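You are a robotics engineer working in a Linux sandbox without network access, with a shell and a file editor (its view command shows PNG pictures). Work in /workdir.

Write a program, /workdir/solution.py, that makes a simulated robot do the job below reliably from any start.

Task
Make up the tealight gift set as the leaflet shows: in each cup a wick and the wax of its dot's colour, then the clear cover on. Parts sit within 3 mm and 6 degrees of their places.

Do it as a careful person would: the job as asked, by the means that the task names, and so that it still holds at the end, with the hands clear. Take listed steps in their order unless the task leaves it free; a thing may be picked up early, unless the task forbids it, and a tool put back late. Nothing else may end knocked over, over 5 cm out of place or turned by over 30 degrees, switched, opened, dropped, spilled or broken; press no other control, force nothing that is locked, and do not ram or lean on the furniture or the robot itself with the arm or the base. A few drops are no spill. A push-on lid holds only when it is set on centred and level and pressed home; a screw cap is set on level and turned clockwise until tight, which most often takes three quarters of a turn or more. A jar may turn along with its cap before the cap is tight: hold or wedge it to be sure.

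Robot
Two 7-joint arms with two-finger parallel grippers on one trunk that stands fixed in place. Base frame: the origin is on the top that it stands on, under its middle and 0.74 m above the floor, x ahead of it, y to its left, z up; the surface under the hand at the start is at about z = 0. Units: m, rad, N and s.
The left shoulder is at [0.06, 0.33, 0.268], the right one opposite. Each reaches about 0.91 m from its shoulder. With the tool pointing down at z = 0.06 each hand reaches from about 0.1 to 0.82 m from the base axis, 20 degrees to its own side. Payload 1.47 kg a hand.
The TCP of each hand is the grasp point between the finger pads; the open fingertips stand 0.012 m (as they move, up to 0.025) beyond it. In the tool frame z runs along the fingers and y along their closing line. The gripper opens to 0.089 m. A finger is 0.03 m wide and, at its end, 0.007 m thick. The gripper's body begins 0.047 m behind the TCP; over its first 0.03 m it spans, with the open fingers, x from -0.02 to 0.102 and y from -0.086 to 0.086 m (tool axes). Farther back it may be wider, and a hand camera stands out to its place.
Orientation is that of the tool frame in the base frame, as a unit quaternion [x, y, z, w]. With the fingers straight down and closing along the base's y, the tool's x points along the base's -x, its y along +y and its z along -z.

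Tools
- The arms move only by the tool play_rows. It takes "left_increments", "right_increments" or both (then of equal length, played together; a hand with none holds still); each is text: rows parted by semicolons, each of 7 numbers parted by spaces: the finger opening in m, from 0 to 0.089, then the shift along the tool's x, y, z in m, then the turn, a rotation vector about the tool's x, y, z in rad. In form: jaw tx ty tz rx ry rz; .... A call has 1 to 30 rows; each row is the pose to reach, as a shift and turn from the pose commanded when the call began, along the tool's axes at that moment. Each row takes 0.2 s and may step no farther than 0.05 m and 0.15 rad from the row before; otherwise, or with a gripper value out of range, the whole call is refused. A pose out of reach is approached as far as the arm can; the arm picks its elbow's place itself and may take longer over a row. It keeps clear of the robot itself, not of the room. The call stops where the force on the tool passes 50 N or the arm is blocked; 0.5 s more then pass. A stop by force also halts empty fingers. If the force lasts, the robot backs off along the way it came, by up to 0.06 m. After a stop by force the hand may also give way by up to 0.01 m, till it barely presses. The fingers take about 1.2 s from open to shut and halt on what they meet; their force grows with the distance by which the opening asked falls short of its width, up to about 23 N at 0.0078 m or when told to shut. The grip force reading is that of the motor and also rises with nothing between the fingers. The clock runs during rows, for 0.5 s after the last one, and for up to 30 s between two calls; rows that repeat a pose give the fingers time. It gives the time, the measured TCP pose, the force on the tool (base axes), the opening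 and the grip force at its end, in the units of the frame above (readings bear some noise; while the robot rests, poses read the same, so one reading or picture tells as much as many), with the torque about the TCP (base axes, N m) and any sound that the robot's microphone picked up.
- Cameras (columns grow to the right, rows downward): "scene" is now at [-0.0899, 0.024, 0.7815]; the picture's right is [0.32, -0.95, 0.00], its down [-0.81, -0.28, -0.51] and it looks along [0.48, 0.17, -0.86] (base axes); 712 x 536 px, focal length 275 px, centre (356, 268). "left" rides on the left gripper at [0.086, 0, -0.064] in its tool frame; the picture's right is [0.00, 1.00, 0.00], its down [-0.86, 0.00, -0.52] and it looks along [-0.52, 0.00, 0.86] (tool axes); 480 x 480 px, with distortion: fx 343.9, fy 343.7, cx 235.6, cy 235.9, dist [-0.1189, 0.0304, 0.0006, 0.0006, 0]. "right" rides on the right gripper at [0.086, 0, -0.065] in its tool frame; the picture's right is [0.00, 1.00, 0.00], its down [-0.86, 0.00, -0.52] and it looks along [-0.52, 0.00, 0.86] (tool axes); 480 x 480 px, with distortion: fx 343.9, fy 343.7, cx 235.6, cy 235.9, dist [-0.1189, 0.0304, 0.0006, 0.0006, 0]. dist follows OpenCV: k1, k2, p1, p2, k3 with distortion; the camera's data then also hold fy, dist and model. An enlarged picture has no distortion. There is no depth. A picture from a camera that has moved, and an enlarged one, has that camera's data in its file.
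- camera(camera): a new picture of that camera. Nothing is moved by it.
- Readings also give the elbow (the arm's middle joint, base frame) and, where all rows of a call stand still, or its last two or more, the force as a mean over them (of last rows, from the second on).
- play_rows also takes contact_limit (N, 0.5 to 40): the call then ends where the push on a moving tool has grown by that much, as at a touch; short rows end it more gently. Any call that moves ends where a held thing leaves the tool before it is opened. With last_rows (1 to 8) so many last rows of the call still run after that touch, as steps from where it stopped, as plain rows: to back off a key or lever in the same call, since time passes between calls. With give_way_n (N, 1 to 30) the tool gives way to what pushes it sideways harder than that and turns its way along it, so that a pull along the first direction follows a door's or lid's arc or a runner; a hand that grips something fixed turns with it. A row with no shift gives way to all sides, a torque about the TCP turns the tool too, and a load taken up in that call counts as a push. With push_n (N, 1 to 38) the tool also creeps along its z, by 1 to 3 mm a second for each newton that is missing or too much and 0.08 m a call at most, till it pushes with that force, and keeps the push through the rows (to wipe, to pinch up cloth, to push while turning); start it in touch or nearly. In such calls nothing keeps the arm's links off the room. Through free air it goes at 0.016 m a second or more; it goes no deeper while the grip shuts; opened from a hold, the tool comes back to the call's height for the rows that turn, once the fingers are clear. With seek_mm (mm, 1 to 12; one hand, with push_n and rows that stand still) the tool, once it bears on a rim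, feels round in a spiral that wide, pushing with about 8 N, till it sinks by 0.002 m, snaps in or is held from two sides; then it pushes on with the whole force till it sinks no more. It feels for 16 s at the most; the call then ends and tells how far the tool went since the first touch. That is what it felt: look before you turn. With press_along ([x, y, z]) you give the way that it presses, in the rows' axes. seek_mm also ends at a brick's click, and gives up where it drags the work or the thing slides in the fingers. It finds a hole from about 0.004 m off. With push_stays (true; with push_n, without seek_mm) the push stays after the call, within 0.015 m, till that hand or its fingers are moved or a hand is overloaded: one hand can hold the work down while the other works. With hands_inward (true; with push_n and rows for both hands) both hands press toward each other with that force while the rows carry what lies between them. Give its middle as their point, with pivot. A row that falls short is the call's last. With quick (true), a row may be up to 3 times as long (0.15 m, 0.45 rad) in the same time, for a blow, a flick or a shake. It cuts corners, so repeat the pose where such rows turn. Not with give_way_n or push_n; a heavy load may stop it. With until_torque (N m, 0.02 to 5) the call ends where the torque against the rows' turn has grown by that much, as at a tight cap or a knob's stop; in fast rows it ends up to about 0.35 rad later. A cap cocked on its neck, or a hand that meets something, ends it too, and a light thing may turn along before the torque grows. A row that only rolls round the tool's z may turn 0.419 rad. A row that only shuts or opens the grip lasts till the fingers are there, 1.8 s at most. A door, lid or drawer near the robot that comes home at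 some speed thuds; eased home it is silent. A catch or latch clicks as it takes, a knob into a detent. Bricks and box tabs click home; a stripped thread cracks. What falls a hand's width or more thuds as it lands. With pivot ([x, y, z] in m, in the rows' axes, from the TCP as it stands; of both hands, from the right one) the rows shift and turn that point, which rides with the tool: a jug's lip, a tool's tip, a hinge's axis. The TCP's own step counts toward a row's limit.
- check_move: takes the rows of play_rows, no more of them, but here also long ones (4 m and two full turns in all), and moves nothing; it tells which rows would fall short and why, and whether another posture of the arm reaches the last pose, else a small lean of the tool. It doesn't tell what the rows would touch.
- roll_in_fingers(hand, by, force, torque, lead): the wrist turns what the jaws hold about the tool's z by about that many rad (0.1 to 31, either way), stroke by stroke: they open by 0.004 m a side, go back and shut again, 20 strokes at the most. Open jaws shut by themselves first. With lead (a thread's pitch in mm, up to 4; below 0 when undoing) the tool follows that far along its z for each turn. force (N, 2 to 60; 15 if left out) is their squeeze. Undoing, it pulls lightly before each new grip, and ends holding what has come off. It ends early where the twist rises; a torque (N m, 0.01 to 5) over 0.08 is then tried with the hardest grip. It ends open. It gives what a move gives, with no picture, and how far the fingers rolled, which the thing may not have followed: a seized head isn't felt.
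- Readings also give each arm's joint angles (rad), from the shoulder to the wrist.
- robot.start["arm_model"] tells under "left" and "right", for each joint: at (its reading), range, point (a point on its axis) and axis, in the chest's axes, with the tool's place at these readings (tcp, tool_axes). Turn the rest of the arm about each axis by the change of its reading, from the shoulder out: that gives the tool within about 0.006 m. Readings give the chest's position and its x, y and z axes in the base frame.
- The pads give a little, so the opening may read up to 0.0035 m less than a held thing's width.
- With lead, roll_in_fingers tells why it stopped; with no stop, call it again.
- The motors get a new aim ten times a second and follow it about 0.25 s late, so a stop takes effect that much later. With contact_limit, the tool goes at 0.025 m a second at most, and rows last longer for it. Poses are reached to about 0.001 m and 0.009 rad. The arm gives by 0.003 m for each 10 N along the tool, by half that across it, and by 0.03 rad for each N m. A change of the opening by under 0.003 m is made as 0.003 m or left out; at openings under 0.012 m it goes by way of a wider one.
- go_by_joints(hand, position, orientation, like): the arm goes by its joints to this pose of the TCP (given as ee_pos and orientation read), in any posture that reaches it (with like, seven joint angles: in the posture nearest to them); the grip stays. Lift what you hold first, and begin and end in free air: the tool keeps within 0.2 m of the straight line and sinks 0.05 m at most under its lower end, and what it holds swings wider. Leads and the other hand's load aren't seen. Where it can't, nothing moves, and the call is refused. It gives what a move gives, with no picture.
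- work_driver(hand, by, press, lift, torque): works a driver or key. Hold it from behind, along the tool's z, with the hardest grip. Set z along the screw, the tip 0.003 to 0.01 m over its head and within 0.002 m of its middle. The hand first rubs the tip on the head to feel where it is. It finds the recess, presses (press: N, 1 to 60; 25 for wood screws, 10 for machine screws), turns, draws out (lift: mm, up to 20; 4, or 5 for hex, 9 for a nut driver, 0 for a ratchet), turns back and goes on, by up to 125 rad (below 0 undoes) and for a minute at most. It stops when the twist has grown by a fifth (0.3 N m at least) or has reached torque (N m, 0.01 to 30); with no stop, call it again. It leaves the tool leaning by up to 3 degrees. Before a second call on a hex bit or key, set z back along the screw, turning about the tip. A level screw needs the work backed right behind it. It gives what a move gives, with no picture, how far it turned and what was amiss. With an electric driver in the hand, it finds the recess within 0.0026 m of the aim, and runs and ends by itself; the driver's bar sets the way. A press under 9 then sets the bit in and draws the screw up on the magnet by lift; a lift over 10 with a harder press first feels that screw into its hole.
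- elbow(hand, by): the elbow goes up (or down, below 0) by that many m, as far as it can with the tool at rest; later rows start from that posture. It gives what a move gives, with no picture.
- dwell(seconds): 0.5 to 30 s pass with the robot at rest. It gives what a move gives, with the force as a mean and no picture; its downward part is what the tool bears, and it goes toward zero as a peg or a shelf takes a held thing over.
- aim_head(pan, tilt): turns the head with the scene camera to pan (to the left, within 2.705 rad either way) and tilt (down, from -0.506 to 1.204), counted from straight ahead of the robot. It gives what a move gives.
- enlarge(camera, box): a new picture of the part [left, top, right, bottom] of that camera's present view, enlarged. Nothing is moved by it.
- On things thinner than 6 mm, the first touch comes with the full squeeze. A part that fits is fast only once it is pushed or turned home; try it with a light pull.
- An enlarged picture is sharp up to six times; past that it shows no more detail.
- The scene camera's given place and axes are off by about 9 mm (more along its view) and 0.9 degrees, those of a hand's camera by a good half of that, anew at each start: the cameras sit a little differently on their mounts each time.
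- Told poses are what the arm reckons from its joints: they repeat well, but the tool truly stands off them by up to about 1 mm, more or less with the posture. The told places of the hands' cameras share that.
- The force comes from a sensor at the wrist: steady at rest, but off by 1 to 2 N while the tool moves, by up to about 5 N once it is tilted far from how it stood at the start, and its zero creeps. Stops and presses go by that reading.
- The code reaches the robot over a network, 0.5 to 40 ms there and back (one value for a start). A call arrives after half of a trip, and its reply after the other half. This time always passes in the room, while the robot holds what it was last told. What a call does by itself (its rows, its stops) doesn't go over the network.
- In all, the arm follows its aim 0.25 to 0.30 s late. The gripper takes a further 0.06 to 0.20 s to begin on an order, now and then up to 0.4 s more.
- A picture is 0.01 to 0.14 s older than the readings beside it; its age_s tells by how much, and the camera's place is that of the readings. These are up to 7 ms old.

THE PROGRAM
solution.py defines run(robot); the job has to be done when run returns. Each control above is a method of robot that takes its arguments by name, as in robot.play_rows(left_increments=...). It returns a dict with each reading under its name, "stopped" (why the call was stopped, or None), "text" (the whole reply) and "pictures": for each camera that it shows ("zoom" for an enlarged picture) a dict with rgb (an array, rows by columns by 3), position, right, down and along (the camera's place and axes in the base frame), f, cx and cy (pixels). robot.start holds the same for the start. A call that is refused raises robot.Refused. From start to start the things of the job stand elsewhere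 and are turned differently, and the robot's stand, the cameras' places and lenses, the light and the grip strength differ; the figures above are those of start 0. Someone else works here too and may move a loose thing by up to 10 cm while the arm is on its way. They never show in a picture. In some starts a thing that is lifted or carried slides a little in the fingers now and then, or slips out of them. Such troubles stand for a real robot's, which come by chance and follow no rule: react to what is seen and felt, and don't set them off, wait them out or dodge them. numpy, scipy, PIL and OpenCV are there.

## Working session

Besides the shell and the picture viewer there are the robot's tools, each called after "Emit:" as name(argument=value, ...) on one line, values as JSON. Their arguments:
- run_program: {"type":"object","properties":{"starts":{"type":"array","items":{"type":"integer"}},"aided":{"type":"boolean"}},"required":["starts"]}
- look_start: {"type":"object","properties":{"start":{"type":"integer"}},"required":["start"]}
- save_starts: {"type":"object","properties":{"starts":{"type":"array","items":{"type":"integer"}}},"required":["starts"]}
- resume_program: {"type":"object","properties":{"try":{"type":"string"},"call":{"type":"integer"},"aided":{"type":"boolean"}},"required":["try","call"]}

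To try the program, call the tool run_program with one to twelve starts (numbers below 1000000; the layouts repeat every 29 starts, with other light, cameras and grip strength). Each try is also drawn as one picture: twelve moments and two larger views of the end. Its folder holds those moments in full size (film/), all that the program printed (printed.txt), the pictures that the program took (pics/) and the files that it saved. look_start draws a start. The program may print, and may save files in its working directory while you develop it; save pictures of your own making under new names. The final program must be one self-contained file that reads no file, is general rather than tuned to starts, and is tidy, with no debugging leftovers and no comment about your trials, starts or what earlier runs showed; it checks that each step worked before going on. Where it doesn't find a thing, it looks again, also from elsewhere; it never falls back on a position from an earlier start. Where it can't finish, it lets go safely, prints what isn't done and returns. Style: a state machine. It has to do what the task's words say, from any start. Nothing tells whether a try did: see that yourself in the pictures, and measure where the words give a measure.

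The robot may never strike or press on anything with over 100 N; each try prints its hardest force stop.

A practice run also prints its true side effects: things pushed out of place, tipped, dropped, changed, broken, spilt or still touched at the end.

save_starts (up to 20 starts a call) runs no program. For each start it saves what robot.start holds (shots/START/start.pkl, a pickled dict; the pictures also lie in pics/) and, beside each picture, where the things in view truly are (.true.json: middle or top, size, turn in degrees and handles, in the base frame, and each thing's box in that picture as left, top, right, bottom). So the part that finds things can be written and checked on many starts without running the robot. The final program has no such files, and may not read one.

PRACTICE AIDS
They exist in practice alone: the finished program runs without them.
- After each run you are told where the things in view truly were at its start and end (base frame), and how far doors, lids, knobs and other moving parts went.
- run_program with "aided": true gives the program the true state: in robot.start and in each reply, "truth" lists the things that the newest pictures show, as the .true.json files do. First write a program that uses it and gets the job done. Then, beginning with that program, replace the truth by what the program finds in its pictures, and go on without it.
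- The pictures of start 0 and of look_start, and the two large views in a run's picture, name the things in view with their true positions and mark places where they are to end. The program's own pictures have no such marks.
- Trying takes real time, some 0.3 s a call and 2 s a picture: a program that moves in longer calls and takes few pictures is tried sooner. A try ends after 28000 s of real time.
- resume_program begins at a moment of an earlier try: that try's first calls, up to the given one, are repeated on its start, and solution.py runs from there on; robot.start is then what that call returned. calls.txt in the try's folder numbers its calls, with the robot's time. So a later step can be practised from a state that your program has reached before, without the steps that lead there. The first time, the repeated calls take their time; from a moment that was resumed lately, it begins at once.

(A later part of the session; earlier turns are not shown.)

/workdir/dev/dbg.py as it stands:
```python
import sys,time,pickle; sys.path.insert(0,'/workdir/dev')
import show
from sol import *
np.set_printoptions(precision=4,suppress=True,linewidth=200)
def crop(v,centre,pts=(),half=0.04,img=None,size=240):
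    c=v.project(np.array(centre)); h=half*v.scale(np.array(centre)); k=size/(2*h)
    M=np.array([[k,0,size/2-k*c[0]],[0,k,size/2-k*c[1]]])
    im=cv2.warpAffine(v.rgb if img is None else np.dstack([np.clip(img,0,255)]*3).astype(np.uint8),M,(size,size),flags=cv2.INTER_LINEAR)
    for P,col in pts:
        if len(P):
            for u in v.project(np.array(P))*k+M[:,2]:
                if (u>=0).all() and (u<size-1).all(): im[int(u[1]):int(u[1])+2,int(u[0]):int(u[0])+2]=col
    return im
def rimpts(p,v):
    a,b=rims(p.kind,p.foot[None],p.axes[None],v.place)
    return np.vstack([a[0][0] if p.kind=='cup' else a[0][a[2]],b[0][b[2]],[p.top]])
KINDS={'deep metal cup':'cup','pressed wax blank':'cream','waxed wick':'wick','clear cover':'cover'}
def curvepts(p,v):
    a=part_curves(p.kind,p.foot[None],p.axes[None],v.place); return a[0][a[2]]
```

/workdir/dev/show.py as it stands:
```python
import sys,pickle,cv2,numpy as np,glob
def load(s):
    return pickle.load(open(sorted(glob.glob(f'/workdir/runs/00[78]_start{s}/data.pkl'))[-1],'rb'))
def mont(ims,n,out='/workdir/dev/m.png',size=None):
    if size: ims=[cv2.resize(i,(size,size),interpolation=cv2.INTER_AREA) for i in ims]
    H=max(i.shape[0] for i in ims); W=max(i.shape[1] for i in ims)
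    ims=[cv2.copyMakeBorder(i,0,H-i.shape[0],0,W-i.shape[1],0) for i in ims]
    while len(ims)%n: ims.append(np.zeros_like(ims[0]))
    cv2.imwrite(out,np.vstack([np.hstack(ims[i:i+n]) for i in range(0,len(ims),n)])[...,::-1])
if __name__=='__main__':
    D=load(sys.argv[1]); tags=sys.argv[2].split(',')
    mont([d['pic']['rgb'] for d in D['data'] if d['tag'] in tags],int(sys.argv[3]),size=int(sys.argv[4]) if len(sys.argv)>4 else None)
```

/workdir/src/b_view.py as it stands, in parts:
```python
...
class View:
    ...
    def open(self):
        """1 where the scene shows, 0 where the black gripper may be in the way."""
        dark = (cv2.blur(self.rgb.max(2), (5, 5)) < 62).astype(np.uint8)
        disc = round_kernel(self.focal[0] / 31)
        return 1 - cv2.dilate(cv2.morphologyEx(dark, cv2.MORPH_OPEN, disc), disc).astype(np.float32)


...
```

```bash
cd /workdir; cat dev/x1.py; cat dev/collect.py; cat dev/tr.py; cat dev/tw.py | head -50
```

```text
import pickle
np.set_printoptions(precision=4,suppress=True,linewidth=200)
def run(robot):
    LOG=open('log.txt','w',buffering=1)
    L=Arm(robot,'left'); R=Arm(robot,'right'); mount=np.zeros(6); data=[]; truth={}
    def log(*a): print(*a,'| p',L.place,'w',L.width,L.reply['left_grip_force'],'F',L.force,'stop',L.reply['stopped'],[l for l in L.reply['text'].split('\n') if 'sound' in l.lower() or 'click' in l.lower()],file=LOG)
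    def shot(tag,box=None):
        o=robot.camera(camera='left') if box is None else robot.enlarge(camera='left',box=box)
        pic=o['pictures']['left' if box is None else 'zoom']
        data.append(dict(tag=tag,pic=pic,p=L.place,R=L.axes,w=L.width,truth=o.get('truth')))
        v=View(pic,mount,None); v.truth=[t for t in o.get('truth',[]) if 'size' in t]
        for t in v.truth: truth[(t['name'],tuple(t['centre']))]=t
        return v
    def go(p,A):
        q,_=L.model.best(p,A); L.swing(q,(p,A))
    R.read(robot.elbow(hand='right',by=0.3)); R.shift([-0.03,0,0.1]); R.swing(np.array([0.1,-0.6,0,1.6,0,0.9,np.clip(R.joints[6],-2.5,2.5)]))
    L.glide(np.array([np.clip(L.place[0],0.25,0.38),min(L.place[1],0.65),0.33]))
    V=[]
    for y in (-0.1,0.2,0.5):
        A=pointing(np.pi/2,0.45); go(np.array([0.33,y,0.36])-A@CAMERA_PLACE,A); V.append(shot('survey'))
    T=list(truth.values())
    h=find_holder(V); V=[v for v in V if holder_guesses(v)]
    for yaw,lean,dist in [(4.4,0.5,0.2),(4.4,0,0.18),(3.14,0.1,0.2),(1.3,0.5,0.2),(1.3,0,0.18)]:
        A=pointing(yaw,lean); go(placed(h,[0,0,0.02])-A@(CAMERA_PLACE+CAMERA_AXIS*dist),A); V.append(shot('cal'))
    h,sh=calibrate(V,mount,h); print(h,mount,sh)
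    def yaw_for(p,yaws): return min(yaws,key=lambda y:L.model.best(p,pointing(y))[1])
    def hover(p,A,z=0.13):
        L.glide(np.r_[L.place[:2],z]); go(np.r_[p[:2],z],A)
    ZOOM=[106,220,366,480]
    def pick(top,A,depth,size,opening,squeeze):
        p=top+A[:,2]*(depth-fingertip(size)); hover(p-A[:,2]*0.06,A); L.grip(opening); L.glide(p-A[:,2]*0.05,A); L.glide(p-A[:,2]*0.02,A); L.glide(p,A,contact_limit=4); log('at pick',p)
        L.grip(max(size-squeeze,0)); log('gripped'); rel=(top-L.place)@L.axes; L.shift([0,0,0.05]); log('lifted'); return rel
    def put(top,rel,tag,gap,opening,yaws=None):
        A=pointing(yaw_for(top+[0,0,0.05],yaws or [h[2],h[2]+np.pi])); p=top-A@rel
        hover(p,A); L.glide(p+[0,0,gap+0.045],A); shot(tag+' high',ZOOM); L.glide(p+[0,0,gap+0.004],A); L.glide(p+[0,0,gap+0.004],A); log('above',p); shot(tag+' low',ZOOM)
        L.shift([0,0,-gap-0.007],contact_limit=3,step=0.002); log('down',((L.place-p)*1000).round(1)); L.grip(opening); log('open'); L.shift([0,0,0.05]); v=shot(tag+' done',ZOOM)
        print(tag,top,[(t['name'][-4:],t['centre'],t['tilt']) for t in v.truth if np.linalg.norm(np.array(t['centre'][:2])-top[:2])<0.015 or 'holder' in t['name']],file=LOG)
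    def of(n): return sorted([t for t in T if n in t['name'] and not t['tilt']],key=lambda t:t['centre'][1])
    P=placed(h,POCKETS)
    for i,t in enumerate(of('metal cup')):
        top=np.array(t['centre'])+[0,0,0.009]
        rel=pick(top,pointing(np.pi),0.008,0.041,0.056,[0.002,0.004,0.006,0.01][i]); shot('cup held',ZOOM)
        put(np.r_[P[i,:2],0.0345]+rot('z',h[2])@[0,[0,0.001,0.0017,0][i],0],rel,'cup',0.009,0.05)
    for i,t in enumerate(of('wick')):
        top=np.array(t['centre'])+[0,0,0.019]
        if i==0:
            spot=np.array([0.3,0.42,0.009])
            for ang in (0.5,0.75,0.95,1.1,1.25):
                A=pointing(np.pi/2+0.3,0.3); rel=pick(top,A,0.012,0.0024,0.02,0.01)
                B=pointing(np.pi/2+0.3,0.3-ang); ax=B@A.T@UP; foot=spot+[0,0,0.00725*np.sin(ang)+0.0015]
                p=foot+ax*0.038-B@rel; hover(p,B); L.glide(p+[0,0,0.02],B); L.glide(p,B,contact_limit=2); log('tilted',ang); shot('tilt')
                L.grip(0.025); L.shift(-B[:,2]*0.05); L.shift([0,0,0.05]); A=pointing(np.pi/2+0.3,0.3); go(spot-A@(CAMERA_PLACE+CAMERA_AXIS*0.22),A); v=shot('tipped')
                w=min([t for t in v.truth if 'wick' in t['name']],key=lambda t:np.linalg.norm(np.array(t['centre'])-spot)); print('tip',ang,w['centre'],w['tilt'])
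                if w['tilt']: break
                top=np.array(w['centre'])+[0,0,0.019]
            if w['tilt']: continue
        rel=pick(top,pointing(np.pi/2+0.3),0.012,0.0024,0.02,0.01); shot('wick held',ZOOM)
        put(np.r_[P[i,:2],0.0545],rel,'wick',0.02,0.02)
    for i,t in enumerate(of('wax blank')):
        top=np.array(t['centre'])+[0,0,0.012]
        rel=pick(top,pointing(np.pi),[0.005,0.009,0.009,0.012][i],0.036,0.052,0.005); shot('wax held',ZOOM)
        put(np.r_[P[i,:2],0.0405],rel,'wax',0.038,0.046)
    t=of('cover')[0]; top=np.array(t['centre'])+[0,0,0.023]; y=np.radians(t['yaw'])
    A=pointing(yaw_for(top,[y,y+np.pi])); rel=pick(top+A[:,0]*0.0,A,0.02,0.053,0.075,0.005); shot('cover held')
    A=pointing(yaw_for(placed(h,[0,0,0.1]),[h[2],h[2]+np.pi])); p=placed(h,[0,0,0.061])-A@rel
    hover(p,A,0.15); L.glide(p+[0,0,0.055]+rot('z',h[2])@[0,0.07,0],A); shot('cover side'); L.glide(p+[0,0,0.055]+rot('z',h[2])@[0,-0.07,0],A); shot('cover side')
    L.glide(p+[0,0,0.055],A); shot('cover high'); L.glide(p+[0,0,0.014],A); L.glide(p+[0,0,0.014],A); shot('cover low'); log('above',p)
    for lim in (2,4,8):
        L.glide(p-[0,0,0.004],contact_limit=lim,step=0.002); log('down',lim,((L.place-p)*1000).round(1))
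    L.grip(0.075); L.shift([0,0,0.06]); v=shot('cover done'); print([(t['name'][-5:],t['centre'],t['tilt'],t['yaw']) for t in v.truth],file=LOG)
    pickle.dump(dict(data=data,mount=mount,h=h),open('data.pkl','wb'))
import numpy as np, cv2, pickle, time
from scipy.spatial.transform import Rotation as Rot
np.set_printoptions(precision=4, suppress=True, linewidth=200)
LOG=open('log.txt','w',buffering=1)
def down(yaw,tilt=0):
    return (Rot.from_euler('z',yaw)*Rot.from_euler('y',tilt)*Rot.from_quat([0,1,0,0])).as_matrix()
class Arm:
    def __init__(s,robot,h):
        s.r=robot; s.h=h; s.upd(robot.start); s.jaw=robot.start[h+'_grip_width']; s.cp=s.p.copy(); s.cR=s.R.copy()
    def upd(s,o):
        s.o=o; s.p=np.array(o[s.h+'_ee_pos'],float); s.R=Rot.from_quat(o[s.h+'_orientation']).as_matrix()
    def rows(s,p,R,jaw,step=0.04,ang=0.13,hold=0):
        d=s.cR.T@(np.array(p)-s.cp); rv=Rot.from_matrix(s.cR.T@R).as_rotvec()
        n=int(max(1,np.ceil(np.linalg.norm(d)/step),np.ceil(np.linalg.norm(rv)/ang)))
        n=min(n,30-hold)
        L=[[jaw,*(d*(i+1)/n),*(rv*(i+1)/n)] for i in range(n)]
        L+= [L[-1]]*hold
        return ';'.join(' '.join('%.6f'%v for v in r) for r in L)
    def move(s,p=None,R=None,jaw=None,step=0.04,hold=0,**k):
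        if R is None: R=s.cR
        if p is None: p=s.cp
        if jaw is not None: s.jaw=jaw
        o=s.r.play_rows(**{s.h+'_increments':s.rows(p,R,s.jaw,step,hold=hold)},**k); s.upd(o)
        print(s.h,np.array(p),'err mm',((s.p-p)*1000).round(1),'ang',(Rot.from_matrix(s.R@R.T).as_rotvec()*1000).round(1),o['stopped'],'F',o[s.h+'_wrist_force'],'w',o[s.h+'_grip_width'],o[s.h+'_grip_force'],'t',o['clock'],'j',o[s.h+'_joint angles'],file=LOG)
        if o['stopped'] or np.linalg.norm(s.p-p)>0.004: s.cp=s.p.copy(); s.cR=s.R.copy(); print(o['text'].split('clock')[0])
        else: s.cp=np.array(p,float); s.cR=R
        return o
    def joints(s,p,R,like=None):
        k={} if like is None else dict(like=list(like))
        o=s.r.go_by_joints(hand=s.h,position=list(map(float,p)),orientation=list(map(float,Rot.from_matrix(R).as_quat())),**k); s.upd(o)
        s.cp=np.array(p,float); s.cR=R
        print(s.h,'J',np.array(p),'err mm',((s.p-p)*1000).round(1),'ang',(Rot.from_matrix(s.R@R.T).as_rotvec()*1000).round(1),o['stopped'],'t',o['clock'],'j',o[s.h+'_joint angles'],file=LOG)
    def shot(s,name,box=None,cam=None):
        cam=cam or s.h
        o=s.r.camera(camera=cam) if box is None else s.r.enlarge(camera=cam,box=box)
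        p=o['pictures'][cam if box is None else 'zoom']
        cv2.imwrite(name+'.png',p['rgb'][...,::-1])
        pickle.dump(dict(pic=p,o=s.o,keys=list(o.keys()),truth=o.get('truth'),hand=s.h),open(name+'.pkl','wb'))
        return o
def aim(target,R,dist):
    c=np.array([0.086,0,-0.064]); a=np.array([-0.52,0,0.86]); a/=np.linalg.norm(a)
    return np.array(target)-R@(c+a*dist)
def rot(axis, angle):
    v = np.zeros(np.shape(angle) + (3,))
    v[..., "xyz".index(axis)] = angle
    return Rot.from_rotvec(v).as_matrix()
def wrap(a):
    return (a + np.pi) % (2 * np.pi) - np.pi
class Kin:
    def __init__(self, start, hand):
        model = start["arm_model"][hand]
        chest = np.array(start["chest axes"]).T
        points = np.array(model["point"] + [model["tcp"]]) @ chest.T + start["chest position"]
        axes = np.array(model["axis"]) @ chest.T
        for i, angle in enumerate(model["at"]):
            back = Rot.from_rotvec(-angle * axes[i] / np.linalg.norm(axes[i])).as_matrix()
            points[i + 1:] = (points[i + 1:] - points[i]) @ back.T + points[i]
            axes[i + 1:] = axes[i + 1:] @ back.T
        self.shoulder = points[1]
        self.upper, self.fore, self.hand = np.diff(points[[1, 3, 5, 7]], axis=0) * [1, 0, 1]
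        self.signs = np.sign(axes[:, 1] + axes[:, 2])
        self.limits = np.array(model["range"])
    def forward(self, q):
        t = np.atleast_2d(q) * self.signs
        upper = rot("z", t[:, 0]) @ rot("y", t[:, 1]) @ rot("z", t[:, 2])
        fore = upper @ rot("y", t[:, 3])
        hand = fore @ rot("z", t[:, 4]) @ rot("y", t[:, 5])
        elbow = self.shoulder + upper @ self.upper
        wrist = elbow + fore @ self.fore
        return wrist + hand @ self.hand, hand @ rot("z", t[:, 6] + np.pi), elbow, wrist
    def postures(self, p, R):
        t7 = np.tile(np.linspace(-3, 3, 121), 2)
        hand = R @ rot("z", -t7 - np.pi)
        reach = np.einsum("nji,nj->ni", hand, self.shoulder - p + hand @ self.hand)
        a, b = np.linalg.norm(self.upper), np.linalg.norm(self.fore)
        with np.errstate(invalid="ignore"):
            t4 = np.arccos(((reach ** 2).sum(1) - a * a - b * b) / (2 * a * b))
            t4 += np.arctan2(self.upper[0], self.upper[2]) - np.arctan2(self.fore[0], self.fore[2])
            back = -(rot("y", -np.nan_to_num(t4)) @ self.upper + self.fore)
            t6 = np.repeat([1, -1], 121) * np.arccos(back[:, 2] / np.hypot(reach[:, 0], reach[:, 2]))
        t6 = wrap(t6 - np.arctan2(reach[:, 0], reach[:, 2]))
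        real = np.isfinite(t4 + t6)
        t4, t6, t7, hand, reach, back = (v[real] for v in (t4, t6, t7, hand, reach, back))
        if not real.any():
            return np.zeros((0, 7))
        mid = np.einsum("nij,nj->ni", rot("y", t6), reach)
        t5 = wrap(np.arctan2(back[:, 1], back[:, 0]) - np.arctan2(mid[:, 1], mid[:, 0]))
        upper = hand @ rot("y", -t6) @ rot("z", -t5) @ rot("y", -t4)
        t1, t2 = np.arctan2(upper[:, 1, 2], upper[:, 0, 2]), np.arccos(np.clip(upper[:, 2, 2], -1, 1))
        t3 = np.arctan2(upper[:, 2, 1], -upper[:, 2, 0])
        q = np.vstack([np.c_[t1, t2, t3, t4, t5, t6, t7],
                       np.c_[wrap(t1 + np.pi), -t2, wrap(t3 + np.pi), t4, t5, t6, t7]]) * self.signs
        return q[((q > self.limits[:, 0] + 0.02) & (q < self.limits[:, 1] - 0.02)).all(1)]
    def best(self, p, R, near=None):
        q = self.postures(p, R)
        if not len(q): return None
        room = np.minimum(q - self.limits[:, 0], self.limits[:, 1] - q)
        cost = q[:, 2] ** 2 + 0.5 * q[:, 4] ** 2 + 0.2*q[:,0]**2 + (0.03 / room).sum(1)
        return q[cost.argmin()]
def run(robot):
    t0=time.time()
    L=Arm(robot,'left'); R=Arm(robot,'right'); KL=Kin(robot.start,'left'); KR=Kin(robot.start,'right')
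    things={}; data=[]
    def note(T):
        for t in T or []:
            if 'size' in t: things[(t['name'],tuple(t['centre']))]=t
    note(robot.start['truth'])
    def shot(tag,box=None,cam='left',extra=None):
        o=robot.camera(camera=cam) if box is None else robot.enlarge(camera=cam,box=box)
        note(o.get('truth'))
        data.append(dict(tag=tag,pic=o['pictures'][cam if box is None else 'zoom'],p=L.p,R=L.R,w=L.o['left_grip_width'],extra=extra))
    def go(p,Rr):
        q=KL.best(p,Rr)
        if q is None: print('no ik',p); return False
        try: L.joints(p,Rr,q); return True
        except robot.Refused as e: print('refused',p,e); return False
    o=robot.elbow(hand='right',by=0.3); R.upd(o); R.cp=R.p; R.cR=R.R; print('ELBOW',o['stopped'],o['right_joint angles'],o['right_elbow'])
    R.move(R.cp+[-0.03,0,0.1])
    q=np.array([0.1,-0.6,0,1.6,0,0.9,np.clip(R.o['right_joint angles'][6],-2.5,2.5)]); f=KR.forward(q); R.joints(f[0][0],f[1][0],q)
    L.move([np.clip(L.cp[0],0.25,0.38),min(L.cp[1],0.65),0.33])
    cam=np.array([0.086,0,-0.064])
    for c in [(0.53,0.45,0.42),(0.53,0.2,0.42),(0.53,-0.05,0.42)]:
        Rr=down(np.pi/2,0.45)
        if go(c-Rr@cam,Rr): shot('high')
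    for i,y in enumerate(np.linspace(-0.15,0.69,9)):
        Rr=down(np.pi/2,0.45); c=np.array([0.38-0.11*(i%2),y,0.29])
        if go(c-Rr@cam,Rr): shot('survey')
    H=[t for t in things.values() if t['name']=='tealight holder'][0]; c=np.array(H['centre'])+[0,0,0.008]
    for yaw,tilt,dist,off in [(4.4,0.5,0.2,0),(4.4,0.0,0.18,0),(3.14,0.1,0.18,0),(3.14,0.1,0.3,0.0),(3.14,0.1,0.22,0.07),(3.14,0.1,0.22,-0.07),(1.3,0.5,0.2,0),(1.3,0,0.18,0)]:
        Rr=down(yaw,tilt); p=aim(c,Rr,dist)+Rr[:,1]*off
        d=p[:2]-[0.06,0.33]; r=np.linalg.norm(d)
        if r<0.19: p[:2]+=d/r*(0.19-r)
        if go(p,Rr): shot('cal')
    L.move(jaw=0.0); L.move(hold=3); shot('closed',[156,230,316,390]); L.move(jaw=0.04); L.move(hold=2); shot('half',[116,220,356,460]); L.move(jaw=0.089)
    leaf=[t for t in things.values() if 'leaflet' in t['name']][0]
    parts=[t for t in things.values() if t['name'] in('deep metal cup','pressed wax blank','waxed wick','clear cover')]
    parts.sort(key=lambda t:t['centre'][1])
    for t in parts:
        c=np.array(t['centre'])
        if t['name'] in('deep metal cup','pressed wax blank') and not t['tilt'] and hash(tuple(t['centre']))%3: continue
        n=0 if t['tilt'] or 'wick' in t['name'] else 1
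        for yaw in ([1.2,2.4,4.9,3.8,0.6] if 'wick' not in t['name'] else [0.75,3.3,1.9]):
            Rr=down(yaw,0.0); p=aim(c,Rr,0.21 if 'cover' not in t['name'] else 0.23)
            d=p[:2]-[0.06,0.33]; r=np.linalg.norm(d)
            if r<0.19: p[:2]+=d/r*(0.19-r)
            pts=p+np.array([[0.102,0.02,-0.047],[0.102,-0.02,-0.047],[0,0.086,-0.03],[0,-0.086,-0.03],[0,0.06,0.012],[0,-0.06,0.012]])@Rr.T
            if any(abs(q[1]-leaf['centre'][1])<0.3 and q[0]>leaf['centre'][0]-0.0965-0.04+q[2]*0.5 for q in pts): continue
            L.move([min(L.cp[0],0.42),L.cp[1],0.19])
            if not go(np.array([min(p[0],0.42),p[1],0.19]),Rr): continue
            L.move(p,Rr)
            if 'cover' in t['name']: shot('part',extra=t)
            else:
                q=Rr.T@(c-L.p)-cam; u=236+344*q[1]/(q@[-0.52,0,0.86]); v=236+344*(q@[-0.86,0,-0.52])/(q@[-0.52,0,0.86])
                u=int(np.clip(u,90,390)); v=int(np.clip(v,90,390)); shot('part',[u-80,v-80,u+80,v+80],extra=t)
            n+=1
            if n==3: break
    pickle.dump(dict(data=data,things=list(things.values()),start=robot.start),open('data.pkl','wb'))
    print('done',len(data),time.time()-t0)
import sys; sys.path.insert(0,'dev')
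from dbg import *
np.set_printoptions(precision=3)
C=pickle.load(open('dev/cal.pkl','rb')); ims=[]
def known_of(D):
    B=[slab(np.r_[t['centre'][:2],np.radians(t['yaw'])],t['size'][0]/2,t['size'][1]/2,0.05) for t in D['things'] if t['name'] in KINDS and 'wick' not in t['name'] or 'holder' in t['name']]
    return lambda p:np.min([b(p) for b in B]+[np.linalg.norm(p[...,:2]-[0.06,0.33],axis=-1)-0.07],0)
if __name__=='__main__':
  for s in [int(a) for a in sys.argv[1:]] or C:
    D=show.load(s); mount,h=C[s]; t=time.time()
    V=[View(d['pic'],mount,None) for d in D['data'] if d['tag'] in('survey','high')]
    tr={n:[np.r_[t['centre'],np.radians(t['yaw'])%np.pi] for t in D['things'] if n in t['name']][0] for n in('leaflet','basket','cover')}
    print('---',s,*tr.values())
    cs=[fit_cover(V,g,0.006) for g in cover_guesses(V,WORK_AREA,3)]; c=max(cs,key=lambda p:p.score); print('cover',np.array([c.score for c in cs]),c.middle,np.arctan2(c.axes[1,0],c.axes[0,0])%np.pi,round(time.time()-t,1))
    wood=wood_tones(V); B=find_boards(V,wood)
    O=find_obstacles(V,wood,known_of(D))+[slab(*b,BOARD_TOP) for b in B]
    print(round(time.time()-t,1)); cells=table_cells(ROOM,0.004); H=np.zeros(cells.shape[:2])
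    for z in (0.005,0.04,0.08,0.12,0.16,0.2,0.24):
        H[np.min([o(np.dstack([cells,H*0+z])) for o in O],0)<0]=z
    im=cv2.applyColorMap(np.clip(H*850+20,0,255).astype(np.uint8),cv2.COLORMAP_TURBO)[...,::-1].copy(); im[H==0]=255
    for t in D['things']:
        if t['name'] in KINDS and 'cover' not in t['name']: cv2.circle(im,tuple(((np.array(t['centre'][:2])-ROOM[0,:2])/.004).round().astype(int)[::-1].tolist()),1 if 'wick' in t['name'] else 4,(0,200,0),1)
        else:
            P=np.array(t['centre'])+(np.array([[1,1,0],[1,-1,0],[-1,-1,0],[-1,1,0]])*t['size']/2)@rot('z',np.radians(t['yaw'])).T
            cv2.polylines(im,[((P[:,:2]-ROOM[0,:2])/.004).round().astype(int)[:,::-1].copy()],True,(255,0,255))
    ims.append(im)
  show.mont(ims,3)
import sys; sys.path.insert(0,'dev')
from dbg import *
from tr import known_of
import io,contextlib
np.set_printoptions(precision=1)
C=pickle.load(open('dev/cal.pkl','rb')); ims=[]
def desc(P,T):
    line=''
    for p in P:
        x=min(T,key=lambda x:np.linalg.norm(p.middle-x['centre'])); e=np.linalg.norm(p.middle-x['centre'])*1000
        line+=f"{p.score:.2f}"+(f"(e{e:.1f} t{np.degrees(p.tilt):.0f}/{x['tilt']}) " if e<15 else f'(X{(p.middle*1000).round().astype(int).tolist()}t{np.degrees(p.tilt):.0f}) '.replace(', ',','))
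    return line
if __name__=='__main__':
  for s in [int(a) for a in sys.argv[1:]] or C:
    D=show.load(s); mount,h=C[s]
    V=[View(d['pic'],mount,None) for d in D['data'] if d['tag'] in('survey','high')]
    T=[x for x in D['things'] if 'wick' in x['name']]
    kn=known_of(D)
    with contextlib.redirect_stdout(io.StringIO()): O=find_obstacles(V,wood_tones(V),kn)
    taken=lambda p:np.min([kn(p)-0.003]+[o(p) for o in O],0)<0.001
    t=time.time()
    S=wick_guesses(V,WORK_AREA,14,taken); t1=time.time()-t
    rank=[int(np.argmax([np.linalg.norm(sp.middle[:2]-x['centre'][:2])<0.012 for sp in S]+[True])) for x in T]
    P=[fit_wick(V,sp) for sp in S]
    print(s,rank,desc(sorted(P,key=lambda p:-p.score)[:8],T),round(t1,1),round(time.time()-t,1),flush=True)
```

View /workdir/start0/pics/000_scene.png

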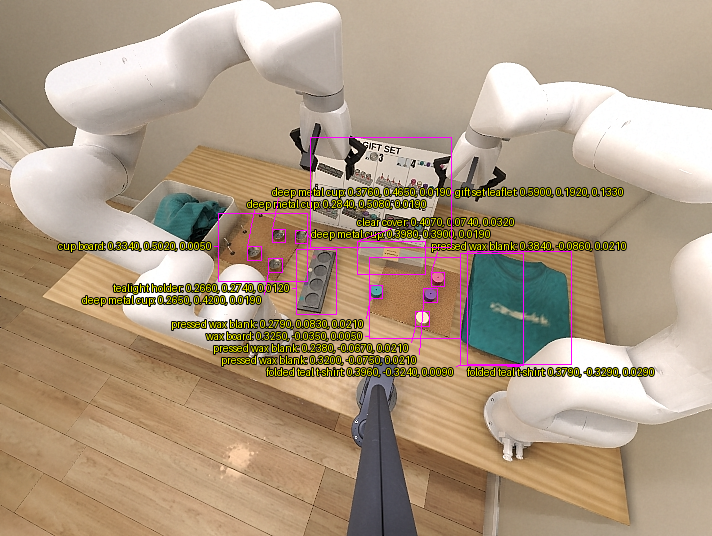

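```bash
cd /workdir; ls runs; ls runs/009_start8; ls shots/3 shots/3/pics; python3 -c "
import json
t=json.load(open('shots/3/pics/000_scene.true.json'))
print(json.dumps(t)[:3000])
"; cat dev/tw3.py; cat dev/tp.py
```

```text
003_start0
004_start0
005_start0
006_start0
007_start10
007_start5
008_start1
008_start10
008_start11
008_start13
008_start15
008_start21
008_start22
008_start24
008_start25
008_start27
008_start28
008_start9
009_start20
009_start8
calls.txt
data.pkl
film
film.png
log.txt
pics
printed.txt
solution.py
shots/3:
pics
start.pkl

shots/3/pics:
000_left.json
000_left.png
000_left.true.json
000_right.json
000_right.png
000_right.true.json
000_scene.json
000_scene.png
000_scene.true.json
{"time_s": 0.0, "things": [{"name": "tealight holder", "centre": [0.29, 0.075, 0.012], "size": [0.22, 0.074, 0.024], "yaw": -159.0, "tilt": 0, "foot_top_z": [0.0, 0.024], "box": [343, 243, 384, 321]}, {"name": "deep metal cup", "centre": [0.397, 0.35, 0.019], "size": [0.041, 0.041, 0.019], "yaw": 147.0, "tilt": 0, "foot_top_z": [0.009, 0.028], "box": [268, 221, 284, 237]}, {"name": "pressed wax blank", "centre": [0.328, -0.13, 0.021], "size": [0.036, 0.036, 0.024], "yaw": 81.0, "tilt": 0, "foot_top_z": [0.009, 0.033], "box": [433, 271, 449, 287]}, {"name": "deep metal cup", "centre": [0.235, 0.247, 0.019], "size": [0.041, 0.041, 0.019], "yaw": -148.0, "tilt": 0, "foot_top_z": [0.009, 0.028], "box": [286, 277, 302, 293]}, {"name": "pressed wax blank", "centre": [0.241, -0.202, 0.021], "size": [0.036, 0.036, 0.024], "yaw": 55.0, "tilt": 0, "foot_top_z": [0.009, 0.033], "box": [459, 306, 476, 323]}, {"name": "deep metal cup", "centre": [0.221, 0.376, 0.019], "size": [0.041, 0.041, 0.019], "yaw": 56.0, "tilt": 0, "foot_top_z": [0.009, 0.028], "box": [237, 273, 254, 289]}, {"name":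 "pressed wax blank", "centre": [0.318, -0.221, 0.021], "size": [0.036, 0.036, 0.024], "yaw": 90.0, "tilt": 0, "foot_top_z": [0.009, 0.033], "box": [467, 280, 484, 296]}, {"name": "deep metal cup", "centre": [0.428, 0.23, 0.017], "size": [0.041, 0.041, 0.019], "yaw": 161.0, "tilt": 26, "foot_top_z": [-0.003, 0.037], "box": [312, 220, 327, 235]}, {"name": "pressed wax blank", "centre": [0.226, -0.08, 0.021], "size": [0.036, 0.036, 0.024], "yaw": 119.0, "tilt": 0, "foot_top_z": [0.009, 0.033], "box": [410, 303, 426, 319]}, {"name": "clear cover", "centre": [0.399, -0.18, 0.032], "size": [0.209, 0.053, 0.046], "yaw": -90.0, "tilt": 0, "foot_top_z": [0.009, 0.055], "box": [422, 238, 506, 276]}, {"name": "gift set leaflet", "centre": [0.592, 0.108, 0.133], "size": [0.42, 0.193, 0.265], "yaw": -97.0, "tilt": 0, "foot_top_z": [0.0, 0.265], "box": [296, 92, 464, 236]}, {"name": "wax board", "centre": [0.323, -0.181, 0.005], "size": [0.24, 0.22, 0.009], "yaw": -90.0, "tilt": 0, "foot_top_z": [0.0, 0.009], "box": [409, 244, 506, 335]}, {"name": "folded teal t-shirt", "centre": [0.379, -0.479, 0.029], "size": [0.286, 0.372, 0.02], "yaw": -89.0, "tilt": 0, "foot_top_z": [0.02, 0.039], "box": [520, 226, 652, 361]}, {"name": "folded teal t-shirt", "centre": [0.396, -0.474, 0.009], "size": [0.286, 0.372, 0.02], "yaw": -91.0, "tilt": 0, "foot_top_z": [-0.004, 0.022], "box": [517, 228, 639, 362]}, {"name": "cup board", "centre": [0.325, 0.345, 0.005], "size": [0.22, 0.22, 0.009], "yaw": -90.0, "tilt": 0, "foot_top_z": [0.0, 0.009], "box": [219, 215, 316, 295]}]}
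import sys; sys.path.insert(0,'dev')
from dbg import *
from tw import desc,C
for s in [int(a) for a in sys.argv[1:]] or C:
    D=show.load(s); mount,h=C[s]; line=''
    for x in [x for x in D['things'] if 'wick' in x['name']]:
        V=[View(d['pic'],mount,None) for d in D['data'] if d['tag']=='part' and d['extra']['centre']==x['centre']]
        if not V: continue
        c=np.array(x['centre'][:2]); t=time.time()
        S=wick_guesses(V,c+np.array([[-.035,-.035],[.035,.035]]),3,lambda p:p[...,0]<0)
        P=sorted([fit_wick(V,g) for g in S],key=lambda p:-p.score+3*np.linalg.norm(p.middle-x['centre']))
        r=refine(V,P[0],(0.001,0.0005,0.0003),np.array([30,30,30,1,1,100]))
        line+=f'| {len(V)}v '+desc(P[:1]+[r],[x])+f'low {(r.foot[2]-foot_height("wick",r.up[2]))*1000:.1f} '
    print(s,line,round(time.time()-t,1),flush=True)
import sys,time,pickle; sys.path.insert(0,'/workdir/dev')
import show
from sol import *
np.set_printoptions(precision=1,suppress=True,linewidth=200)
C=pickle.load(open('dev/cal.pkl','rb'))
for s in [int(a) for a in sys.argv[1:]] or C:
    D=show.load(s); mount=C[s][0]; t=time.time()
    V=[View(d['pic'],mount,None) for d in D['data'] if d['tag'] in('survey','high')]
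    line=f'{s}: '
    for kind in ('cup',)+WAXES:
        T=[x for x in D['things'] if ('metal cup' if kind=='cup' else 'blank') in x['name']]
        P=sorted([fit_round(V,kind,sp) for sp in round_spots(V,kind,WORK_AREA,8 if kind in('cup','cream') else 3)],key=lambda p:-p.score)
        line+=f'\n   {kind}: ' if kind in('cup','pink') else f' {kind}: '
        for p in [p for p in P[:6 if kind=='cup' else 2] if p.score>0.45]:
            x=min(T,key=lambda x:np.linalg.norm(p.middle-x['centre'])); e=np.linalg.norm(p.middle-x['centre'])*1000
            line+=f"{p.score:.2f}"+(f"(e{e:.1f} t{np.degrees(p.tilt):.0f}/{x['tilt']}) " if e<25 else f'(X{(p.middle*1000).round().astype(int).tolist()}t{np.degrees(p.tilt):.0f}) '.replace(', ',','))
    print(line,round(time.time()-t,1))
```

```bash
cd /workdir; python3 - <<'E'
import json,glob,numpy as np
for s in range(29):
    T={}
    for f in glob.glob(f'shots/{s}/pics/*.true.json'):
        for t in json.load(open(f))['things']:
            if 'size' in t: T[(t['name'],tuple(t['centre']))]=t
    T=list(T.values())
    h=[t for t in T if t['name']=='tealight holder']
    line=f"{s}: H{h[0]['centre'][:2] if h else None}/{h[0]['yaw'] if h else None} "
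    n={k:sum(k in t['name'] for t in T) for k in ('metal cup','blank','wick','cover')}
    line+=str(list(n.values()))
    for t in T:
        if t['tilt'] and any(k in t['name'] for k in ('metal cup','blank','wick','cover')): line+=f" {t['name'][-5:]}{t['centre']}t{t['tilt']}"
    print(line)
E
sed -n 1,60p runs/009_start8/log.txt | cut -c1-220
```

```text
0: H[0.266, 0.274]/-171.0 [4, 4, 1, 1]
1: H[0.248, 0.122]/-6.0 [4, 4, 1, 1]  wick[0.467, 0.295, 0.004]t99 blank[0.299, -0.057, 0.019]t28
2: H[0.25, 0.185]/105.0 [4, 4, 0, 1] blank[0.434, 0.054, 0.016]t16
3: H[0.29, 0.075]/-159.0 [4, 4, 0, 1] l cup[0.428, 0.23, 0.017]t26
4: H[0.278, 0.197]/-90.0 [4, 4, 0, 1] blank[0.326, 0.046, 0.017]t22
5: H[0.323, 0.173]/159.0 [4, 4, 1, 1] blank[0.288, 0.043, 0.018]t29  wick[0.466, 0.396, 0.004]t99
6: H[0.31, 0.192]/-161.0 [4, 4, 0, 1] blank[0.323, 0.045, 0.018]t23
7: H[0.248, 0.232]/162.0 [3, 4, 2, 1]
8: H[0.343, 0.151]/42.0 [4, 4, 1, 1]
9: H[0.297, 0.11]/-93.0 [4, 4, 0, 1] blank[0.322, -0.035, 0.017]t22 blank[0.431, -0.042, 0.018]t22
10: H[0.193, 0.194]/167.0 [4, 4, 4, 1] l cup[0.167, 0.378, 0.016]t24  wick[0.255, 0.625, 0.017]t50
11: H[0.244, 0.238]/-84.0 [4, 4, 3, 1]  wick[0.422, 0.462, 0.004]t99 blank[0.262, 0.093, 0.019]t29 l cup[0.37, 0.374, 0.015]t20
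12: H[0.344, 0.185]/131.0 [4, 4, 0, 1] blank[0.307, 0.043, 0.018]t29
13: H[0.212, 0.187]/18.0 [4, 4, 2, 1] blank[0.171, 0.048, 0.018]t24 l cup[0.253, 0.329, 0.016]t23 blank[0.248, 0.048, 0.019]t29
14: H[0.286, 0.203]/164.0 [4, 4, 2, 1]  wick[0.47, 0.466, 0.004]t99 l cup[0.406, 0.325, 0.015]t20
15: H[0.338, 0.289]/164.0 [4, 4, 3, 1] blank[0.345, 0.158, 0.016]t17
16: H[0.329, 0.188]/23.0 [4, 4, 1, 1]
17: H[0.276, 0.21]/-37.0 [4, 4, 1, 1]
18: H[0.31, 0.187]/-44.0 [4, 4, 1, 1]  wick[0.465, 0.5, 0.004]t99
19: H[0.302, 0.269]/165.0 [4, 4, 3, 1] l cup[0.411, 0.389, 0.017]t26 blank[0.259, 0.106, 0.017]t18
20: H[0.288, 0.164]/-170.0 [4, 4, 1, 1]
21: H[0.252, 0.283]/2.0 [2, 4, 3, 1]
22: H[0.208, 0.141]/179.0 [4, 4, 1, 1] l cup[0.243, 0.28, 0.017]t27 blank[0.172, -0.003, 0.017]t20 l cup[0.335, 0.272, 0.015]t18
23: H[0.265, 0.143]/-86.0 [4, 4, 0, 1]
24: H[0.323, 0.299]/-177.0 [4, 4, 4, 1]  wick[0.375, 0.62, 0.004]t99  wick[0.21, 0.627, 0.018]t42
25: H[0.233, 0.089]/-99.0 [4, 4, 0, 1] blank[0.16, -0.072, 0.019]t30
26: H[0.278, 0.145]/-165.0 [4, 4, 0, 1]
27: H[0.276, 0.268]/-17.0 [4, 4, 4, 1]
28: H[0.247, 0.05]/175.0 [4, 4, 3, 1] l cup[0.254, 0.231, 0.017]t28
at pick [0.377  0.302  0.0363] | p [0.3769 0.3018 0.036 ] w 0.0559 0.0 F [ 0.1 -0.1 -0.2] stop None []
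gripped | p [0.3769 0.3018 0.036 ] w 0.0403 15.6 F [ 0.2 -0.1  0.1] stop None []
lifted | p [0.3771 0.3017 0.0865] w 0.0403 15.8 F [ 0.4  0.  -0.1] stop None []
above [0.2824 0.1034 0.0515] | p [0.2834 0.1029 0.0644] w 0.0403 16.7 F [-0.2 -0.1  0. ] stop None []
down [0.5 0.  6. ] | p [0.2829 0.1034 0.0575] w 0.0403 16.0 F [ 0.2  0.3 -0.1] stop stopped in row 6 (left hand): the force on the tool changed by as much as was asked; the commanded pose now lies on the row's line, as f
open | p [0.2829 0.1034 0.0575] w 0.0497 0.1 F [ 0.3 -0.1 -0.2] stop None []
cup [0.2824 0.1035 0.0345] [('lder', [0.343, 0.151, 0.012], 0), (' cup', [0.283, 0.103, 0.026], 0)]
at pick [0.292  0.377  0.0453] | p [0.2914 0.3773 0.0445] w 0.0556 0.1 F [-0.1  0.   0. ] stop None []
gripped | p [0.2914 0.3773 0.0445] w 0.0403 17.2 F [0.1 0.1 0. ] stop None []
lifted | p [0.2912 0.3773 0.095 ] w 0.0403 16.9 F [ 0.  -0.2  0. ] stop None []
above [0.3189 0.1383 0.051 ] | p [0.3191 0.138  0.064 ] w 0.0403 16.4 F [0.1 0.  0. ] stop None []
down [0.7 0.1 2.2] | p [0.3196 0.1384 0.0532] w 0.0403 17.4 F [ 1.6 -0.1 -0.7] stop stopped in row 8 (left hand): the force on the tool changed by as much as was asked; the commanded pose now lies on the row's line, as f
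open | p [0.3187 0.1379 0.0533] w 0.0497 0.1 F [ 0.4 -0.1 -0.2] stop None []
cup [0.3196 0.1385 0.0345] [('lder', [0.343, 0.151, 0.012], 0), (' cup', [0.32, 0.138, 0.026], 0)]
at pick [0.279  0.444  0.0453] | p [0.279  0.4441 0.045 ] w 0.0556 0.0 F [ 0.1 -0.2  1. ] stop None []
gripped | p [0.279  0.4441 0.0455] w 0.0403 16.6 F [-0.1 -0.2  0.2] stop None []
lifted | p [0.2782 0.4439 0.0954] w 0.0403 16.0 F [ 0.4 -0.4  0. ] stop None []
above [0.3569 0.1732 0.052 ] | p [0.3568 0.1732 0.0649] w 0.0403 16.1 F [ 0.2  0.1 -0.2] stop None []
down [0.3 0.1 6.5] | p [0.3572 0.1733 0.0585] w 0.0403 16.3 F [ 0.5 -1.2  0.4] stop stopped in row 6 (left hand): the force on the tool changed by as much as was asked; the commanded pose now lies on the row's line, as f
open | p [0.3572 0.1733 0.0585] w 0.0497 0.1 F [-0.1  0.1 -0.1] stop None []
cup [0.3569 0.1732 0.0345] [('lder', [0.343, 0.151, 0.012], 0), (' cup', [0.359, 0.172, 0.026], 0)]
at pick [0.369  0.453  0.0453] | p [0.3691 0.4528 0.0446] w 0.0556 0.1 F [ 0.1 -0.1 -0.3] stop None []
gripped | p [0.369  0.4528 0.0447] w 0.0403 24.2 F [0.2 0.1 0. ] stop None []
lifted | p [0.3689 0.4532 0.0953] w 0.0403 24.0 F [0.2 0.  0.1] stop None []
above [0.3957 0.2063 0.0512] | p [0.3955 0.2067 0.0644] w 0.04 24.1 F [ 0.3 -0.1 -0.5] stop None []
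down [ 0.3 -0.  -2.2] | p [0.396  0.2063 0.049 ] w 0.04 24.3 F [-0.1  0.   0.3] stop stopped in row 9 (left hand): the force on the tool changed by as much as was asked; the commanded pose now lies on the row's line, as 
open | p [0.396  0.2063 0.0489] w 0.0504 0.1 F [-0.3  0.   0.1] stop None []
cup [0.3959 0.2062 0.0345] [('lder', [0.343, 0.151, 0.012], 0), (' cup', [0.396, 0.206, 0.026], 0)]
at pick [0.4398 0.3438 0.051 ] | p [0.4393 0.3437 0.0507] w 0.0203 0.0 F [ 0.  -0.2  0.2] stop None []
gripped | p [0.4393 0.3437 0.0506] w 0.0023 24.4 F [ 0.  -0.2  0.2] stop None []
lifted | p [0.4393 0.3438 0.101 ] w 0.0023 24.5 F [ 0.4 -0.2  0. ] stop None []
tilted 0.5 | p [0.3058 0.3994 0.0603] w 0.0023 24.6 F [-0.1  0.4 -0.4] stop None []
at pick [0.2988 0.4228 0.06  ] | p [0.2993 0.4232 0.0605] w 0.02 0.1 F [-0.2 -0.2  0.2] stop None []
gripped | p [0.2992 0.4232 0.0605] w 0.0023 24.2 F [-0.1 -0.2  0.3] stop None []
lifted | p [0.2992 0.4232 0.1107] w 0.0 22.6 F [0.3 0.  0.5] stop stopped in row 4 (left hand): the held thing left the tool; the commanded pose is now the measured one []
tilted 0.75 | p [0.3102 0.3893 0.0565] w 0.0 22.9 F [-0.1  0.4 -0.2] stop None []
at pick [0.2998 0.4238 0.06  ] | p [0.3004 0.4235 0.06  ] w 0.02 0.0 F [ 0.2 -0.1  0.2] stop None []
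gripped | p [0.3003 0.4235 0.0599] w 0.0023 24.8 F [ 0.1 -0.1  0.2] stop None []
lifted | p [0.3    0.4237 0.1102] w 0.0023 24.2 F [ 0.  -0.3 -0.4] stop None []
tilted 0.95 | p [0.3117 0.3827 0.0489] w 0.0023 24.2 F [-0.2  0.5 -0.5] stop None []
at pick [0.289  0.537  0.0606] | p [0.2885 0.5366 0.0605] w 0.02 0.1 F [ 0.4  0.  -0.2] stop None []
gripped | p [0.2885 0.5366 0.0605] w 0.0023 24.6 F [ 0.3  0.  -0.2] stop None []
lifted | p [0.2885 0.5369 0.1105] w 0.0023 24.2 F [-0.3  0.1 -0.2] stop None []
above [0.3208 0.1374 0.068 ] | p [0.3209 0.1372 0.092 ] w 0.0023 24.6 F [ 0.1 -0.2 -0.2] stop None []
down [ 0.1 -0.1  1.9] | p [0.3209 0.1373 0.0699] w 0.0023 24.4 F [-0.2  0.2  0. ] stop stopped in row 14 (left hand): the force on the tool changed by as much as was asked; the commanded pose now lies on the row's line, 
open | p [0.321  0.1373 0.0698] w 0.02 0.1 F [-0.2  0.1 -0.3] stop None []
wick [0.3203 0.1377 0.0545] [('lder', [0.343, 0.151, 0.012], 0), (' cup', [0.32, 0.138, 0.026], 0), ('wick', [0.321, 0.137, 0.038], 0)]
at pick [ 0.25   -0.125   0.0539] | p [ 0.2495 -0.125   0.0534] w 0.052 0.1 F [0.1 0.1 0. ] stop None []
gripped | p [ 0.2495 -0.1252  0.0537] w 0.0359 16.3 F [0.1 0.  0.1] stop None []
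lifted | p [ 0.2502 -0.1258  0.1043] w 0.0359 16.4 F [-0.1  0.1  0. ] stop None []
above [0.2822 0.1029 0.0612] | p [0.2829 0.1029 0.1033] w 0.0359 16.3 F [ 0.1 -0.1 -0.2] stop None []
down [ 0.6 -0.5  1.9] | p [0.2828 0.1024 0.0631] w 0.0359 16.9 F [-0.1 -0.2  1.4] stop stopped in row 23 (left hand): the force on the tool changed by as much as was asked; the commanded pose now lies on the row's line, 
open | p [0.2828 0.1023 0.0631] w 0.0463 0.2 F [-0.2 -0.3  0.5] stop None []
wax [0.2824 0.1035 0.0405] [('lder', [0.343, 0.151, 0.012], 0), (' cup', [0.283, 0.103, 0.026], 0), ('lank', [0.283, 0.103, 0.031], 0)]
at pick [ 0.32   -0.125   0.0499] | p [ 0.3206 -0.125   0.0498] w 0.0525 0.1 F [ 0.  -0.1  0. ] stop None []
gripped | p [ 0.3206 -0.125   0.05  ] w 0.0359 16.0 F [ 0.  -0.1  0.1] stop None []
lifted | p [ 0.3202 -0.1246  0.1007] w 0.0359 15.8 F [ 0.2 -0.1 -0.2] stop None []
above [0.3207 0.1381 0.0575] | p [0.3209 0.1383 0.099 ] w 0.0359 16.1 F [-0.1 -0.4  0. ] stop None []
down [0.2 0.9 2. ] | p [0.3209 0.139  0.0595] w 0.0359 16.6 F [-0.4 -0.2  0.6] stop stopped in row 22 (left hand): the force on the tool changed by as much as was asked; the commanded pose now lies on the row's line, as 
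open | p [0.3209 0.139  0.0595] w 0.0463 0.0 F [-0.3 -0.2  0.2] stop None []
```

```bash
cd /workdir; python3 - <<'E'
import sys; sys.path.insert(0,'dev')
import show,numpy as np
for s in (1,9,10,11,13,15,21,22,24,25,27,28):
    D=show.load(s)
    print(s,[(t['centre'],t['tilt']) for t in D['things'] if 'wick' in t['name']])
print(D['things'][0])
print(D['start'].keys())
print(D['start']['arm_model']['left'])
E
python3 dev/show.py 22 survey 3 400
```

```text
1 [([0.467, 0.295, 0.004], 99), ([0.251, 0.478, 0.019], 39), ([0.294, 0.475, 0.017], 49), ([0.43, 0.439, 0.028], 0)]
9 [([0.277, 0.463, 0.019], 0), ([0.322, 0.433, 0.028], 0), ([0.391, 0.427, 0.028], 0), ([0.427, 0.433, 0.028], 0)]
10 [([0.359, 0.571, 0.028], 0), ([0.375, 0.613, 0.019], 0), ([0.22, 0.6, 0.028], 0), ([0.255, 0.625, 0.017], 50)]
11 [([0.422, 0.462, 0.004], 99), ([0.39, 0.554, 0.028], 0), ([0.394, 0.588, 0.028], 0), ([0.32, 0.595, 0.028], 0)]
13 [([0.394, 0.536, 0.019], 0), ([0.391, 0.419, 0.019], 0), ([0.256, 0.576, 0.018], 48), ([0.164, 0.573, 0.015], 64)]
15 [([0.376, 0.662, 0.028], 0), ([0.338, 0.65, 0.028], 0), ([0.421, 0.637, 0.028], 0), ([0.222, 0.662, 0.028], 0)]
21 [([0.254, 0.603, 0.028], 0), ([0.335, 0.609, 0.028], 0), ([0.301, 0.611, 0.028], 0), ([0.13, 0.606, 0.004], 99)]
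22 [([0.394, 0.31, 0.019], 0), ([0.25, 0.47, 0.028], 0), ([0.28, 0.485, 0.028], 0), ([0.176, 0.503, 0.028], 0)]
24 [([0.375, 0.62, 0.004], 99), ([0.21, 0.627, 0.018], 42), ([0.333, 0.604, 0.019], 0), ([0.405, 0.56, 0.028], 0)]
25 [([0.378, 0.449, 0.028], 0), ([0.382, 0.412, 0.028], 0), ([0.244, 0.429, 0.028], 0), ([0.171, 0.465, 0.019], 0)]
27 [([0.374, 0.593, 0.028], 0), ([0.439, 0.452, 0.019], 0), ([0.341, 0.584, 0.028], 0), ([0.411, 0.615, 0.028], 0)]
28 [([0.261, 0.424, 0.028], 0), ([0.207, 0.431, 0.019], 0), ([0.271, 0.454, 0.028], 0), ([0.24, 0.476, 0.018], 46)]
{'name': 'tealight holder', 'centre': [0.247, 0.05, 0.012], 'size': [0.22, 0.074, 0.024], 'yaw': 175.0, 'tilt': 0, 'foot_top_z': [0.0, 0.024]}
dict_keys(['stopped', 'text', 'clock', 'left_ee_pos', 'left_orientation', 'left_wrist_force', 'left_torque', 'left_grip_width', 'left_grip_force', 'left_joint angles', 'left_elbow', 'right_ee_pos', 'right_orientation', 'right_wrist_force', 'right_torque', 'right_grip_width', 'right_grip_force', 'right_joint angles', 'right_elbow', 'chest position', 'chest axes', 'head pan, tilt', 'truth', 'pictures', 'arm_model'])
{'at': [0.70581, -0.12165, 0.0171, 2.03104, 0.00471, 1.23377, -2.41414], 'range': [[-3.05433, 3.05433], [-2.02458, 2.05949], [-3.05433, 3.05433], [-0.05236, 3.15905], [-3.05433, 3.05433], [-1.65806, 3.10669], [-3.05433, 3.05433]], 'point': [[0.06, 0.33, 0.0], [0.06, 0.33, 0.0], [0.033, 0.3531, 0.2909], [0.072, 0.3186, 0.2972], [0.3337, 0.0879, 0.2565], [0.3337, 0.0879, 0.2565], [0.3904, 0.0376, 0.1594]], 'axis': [[0.0, 0.0, -1.0], [0.6487, 0.761, 0.0], [0.0923, -0.0787, -0.9926], [0.6615, 0.7499, 0.0021], [-0.7078, 0.6234, 0.3323], [0.6603, 0.751, -0.0024], [0.0029, 0.0007, 1.0]], 'slides': [False, False, False, False, False, False, False], 'tcp': [0.39, 0.0375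, 0.0096], 'tool_axes': [[-1.0, -0.0061, 0.0029], [-0.0061, 1.0, -0.0006], [-0.0029, -0.0007, -1.0]]}
```

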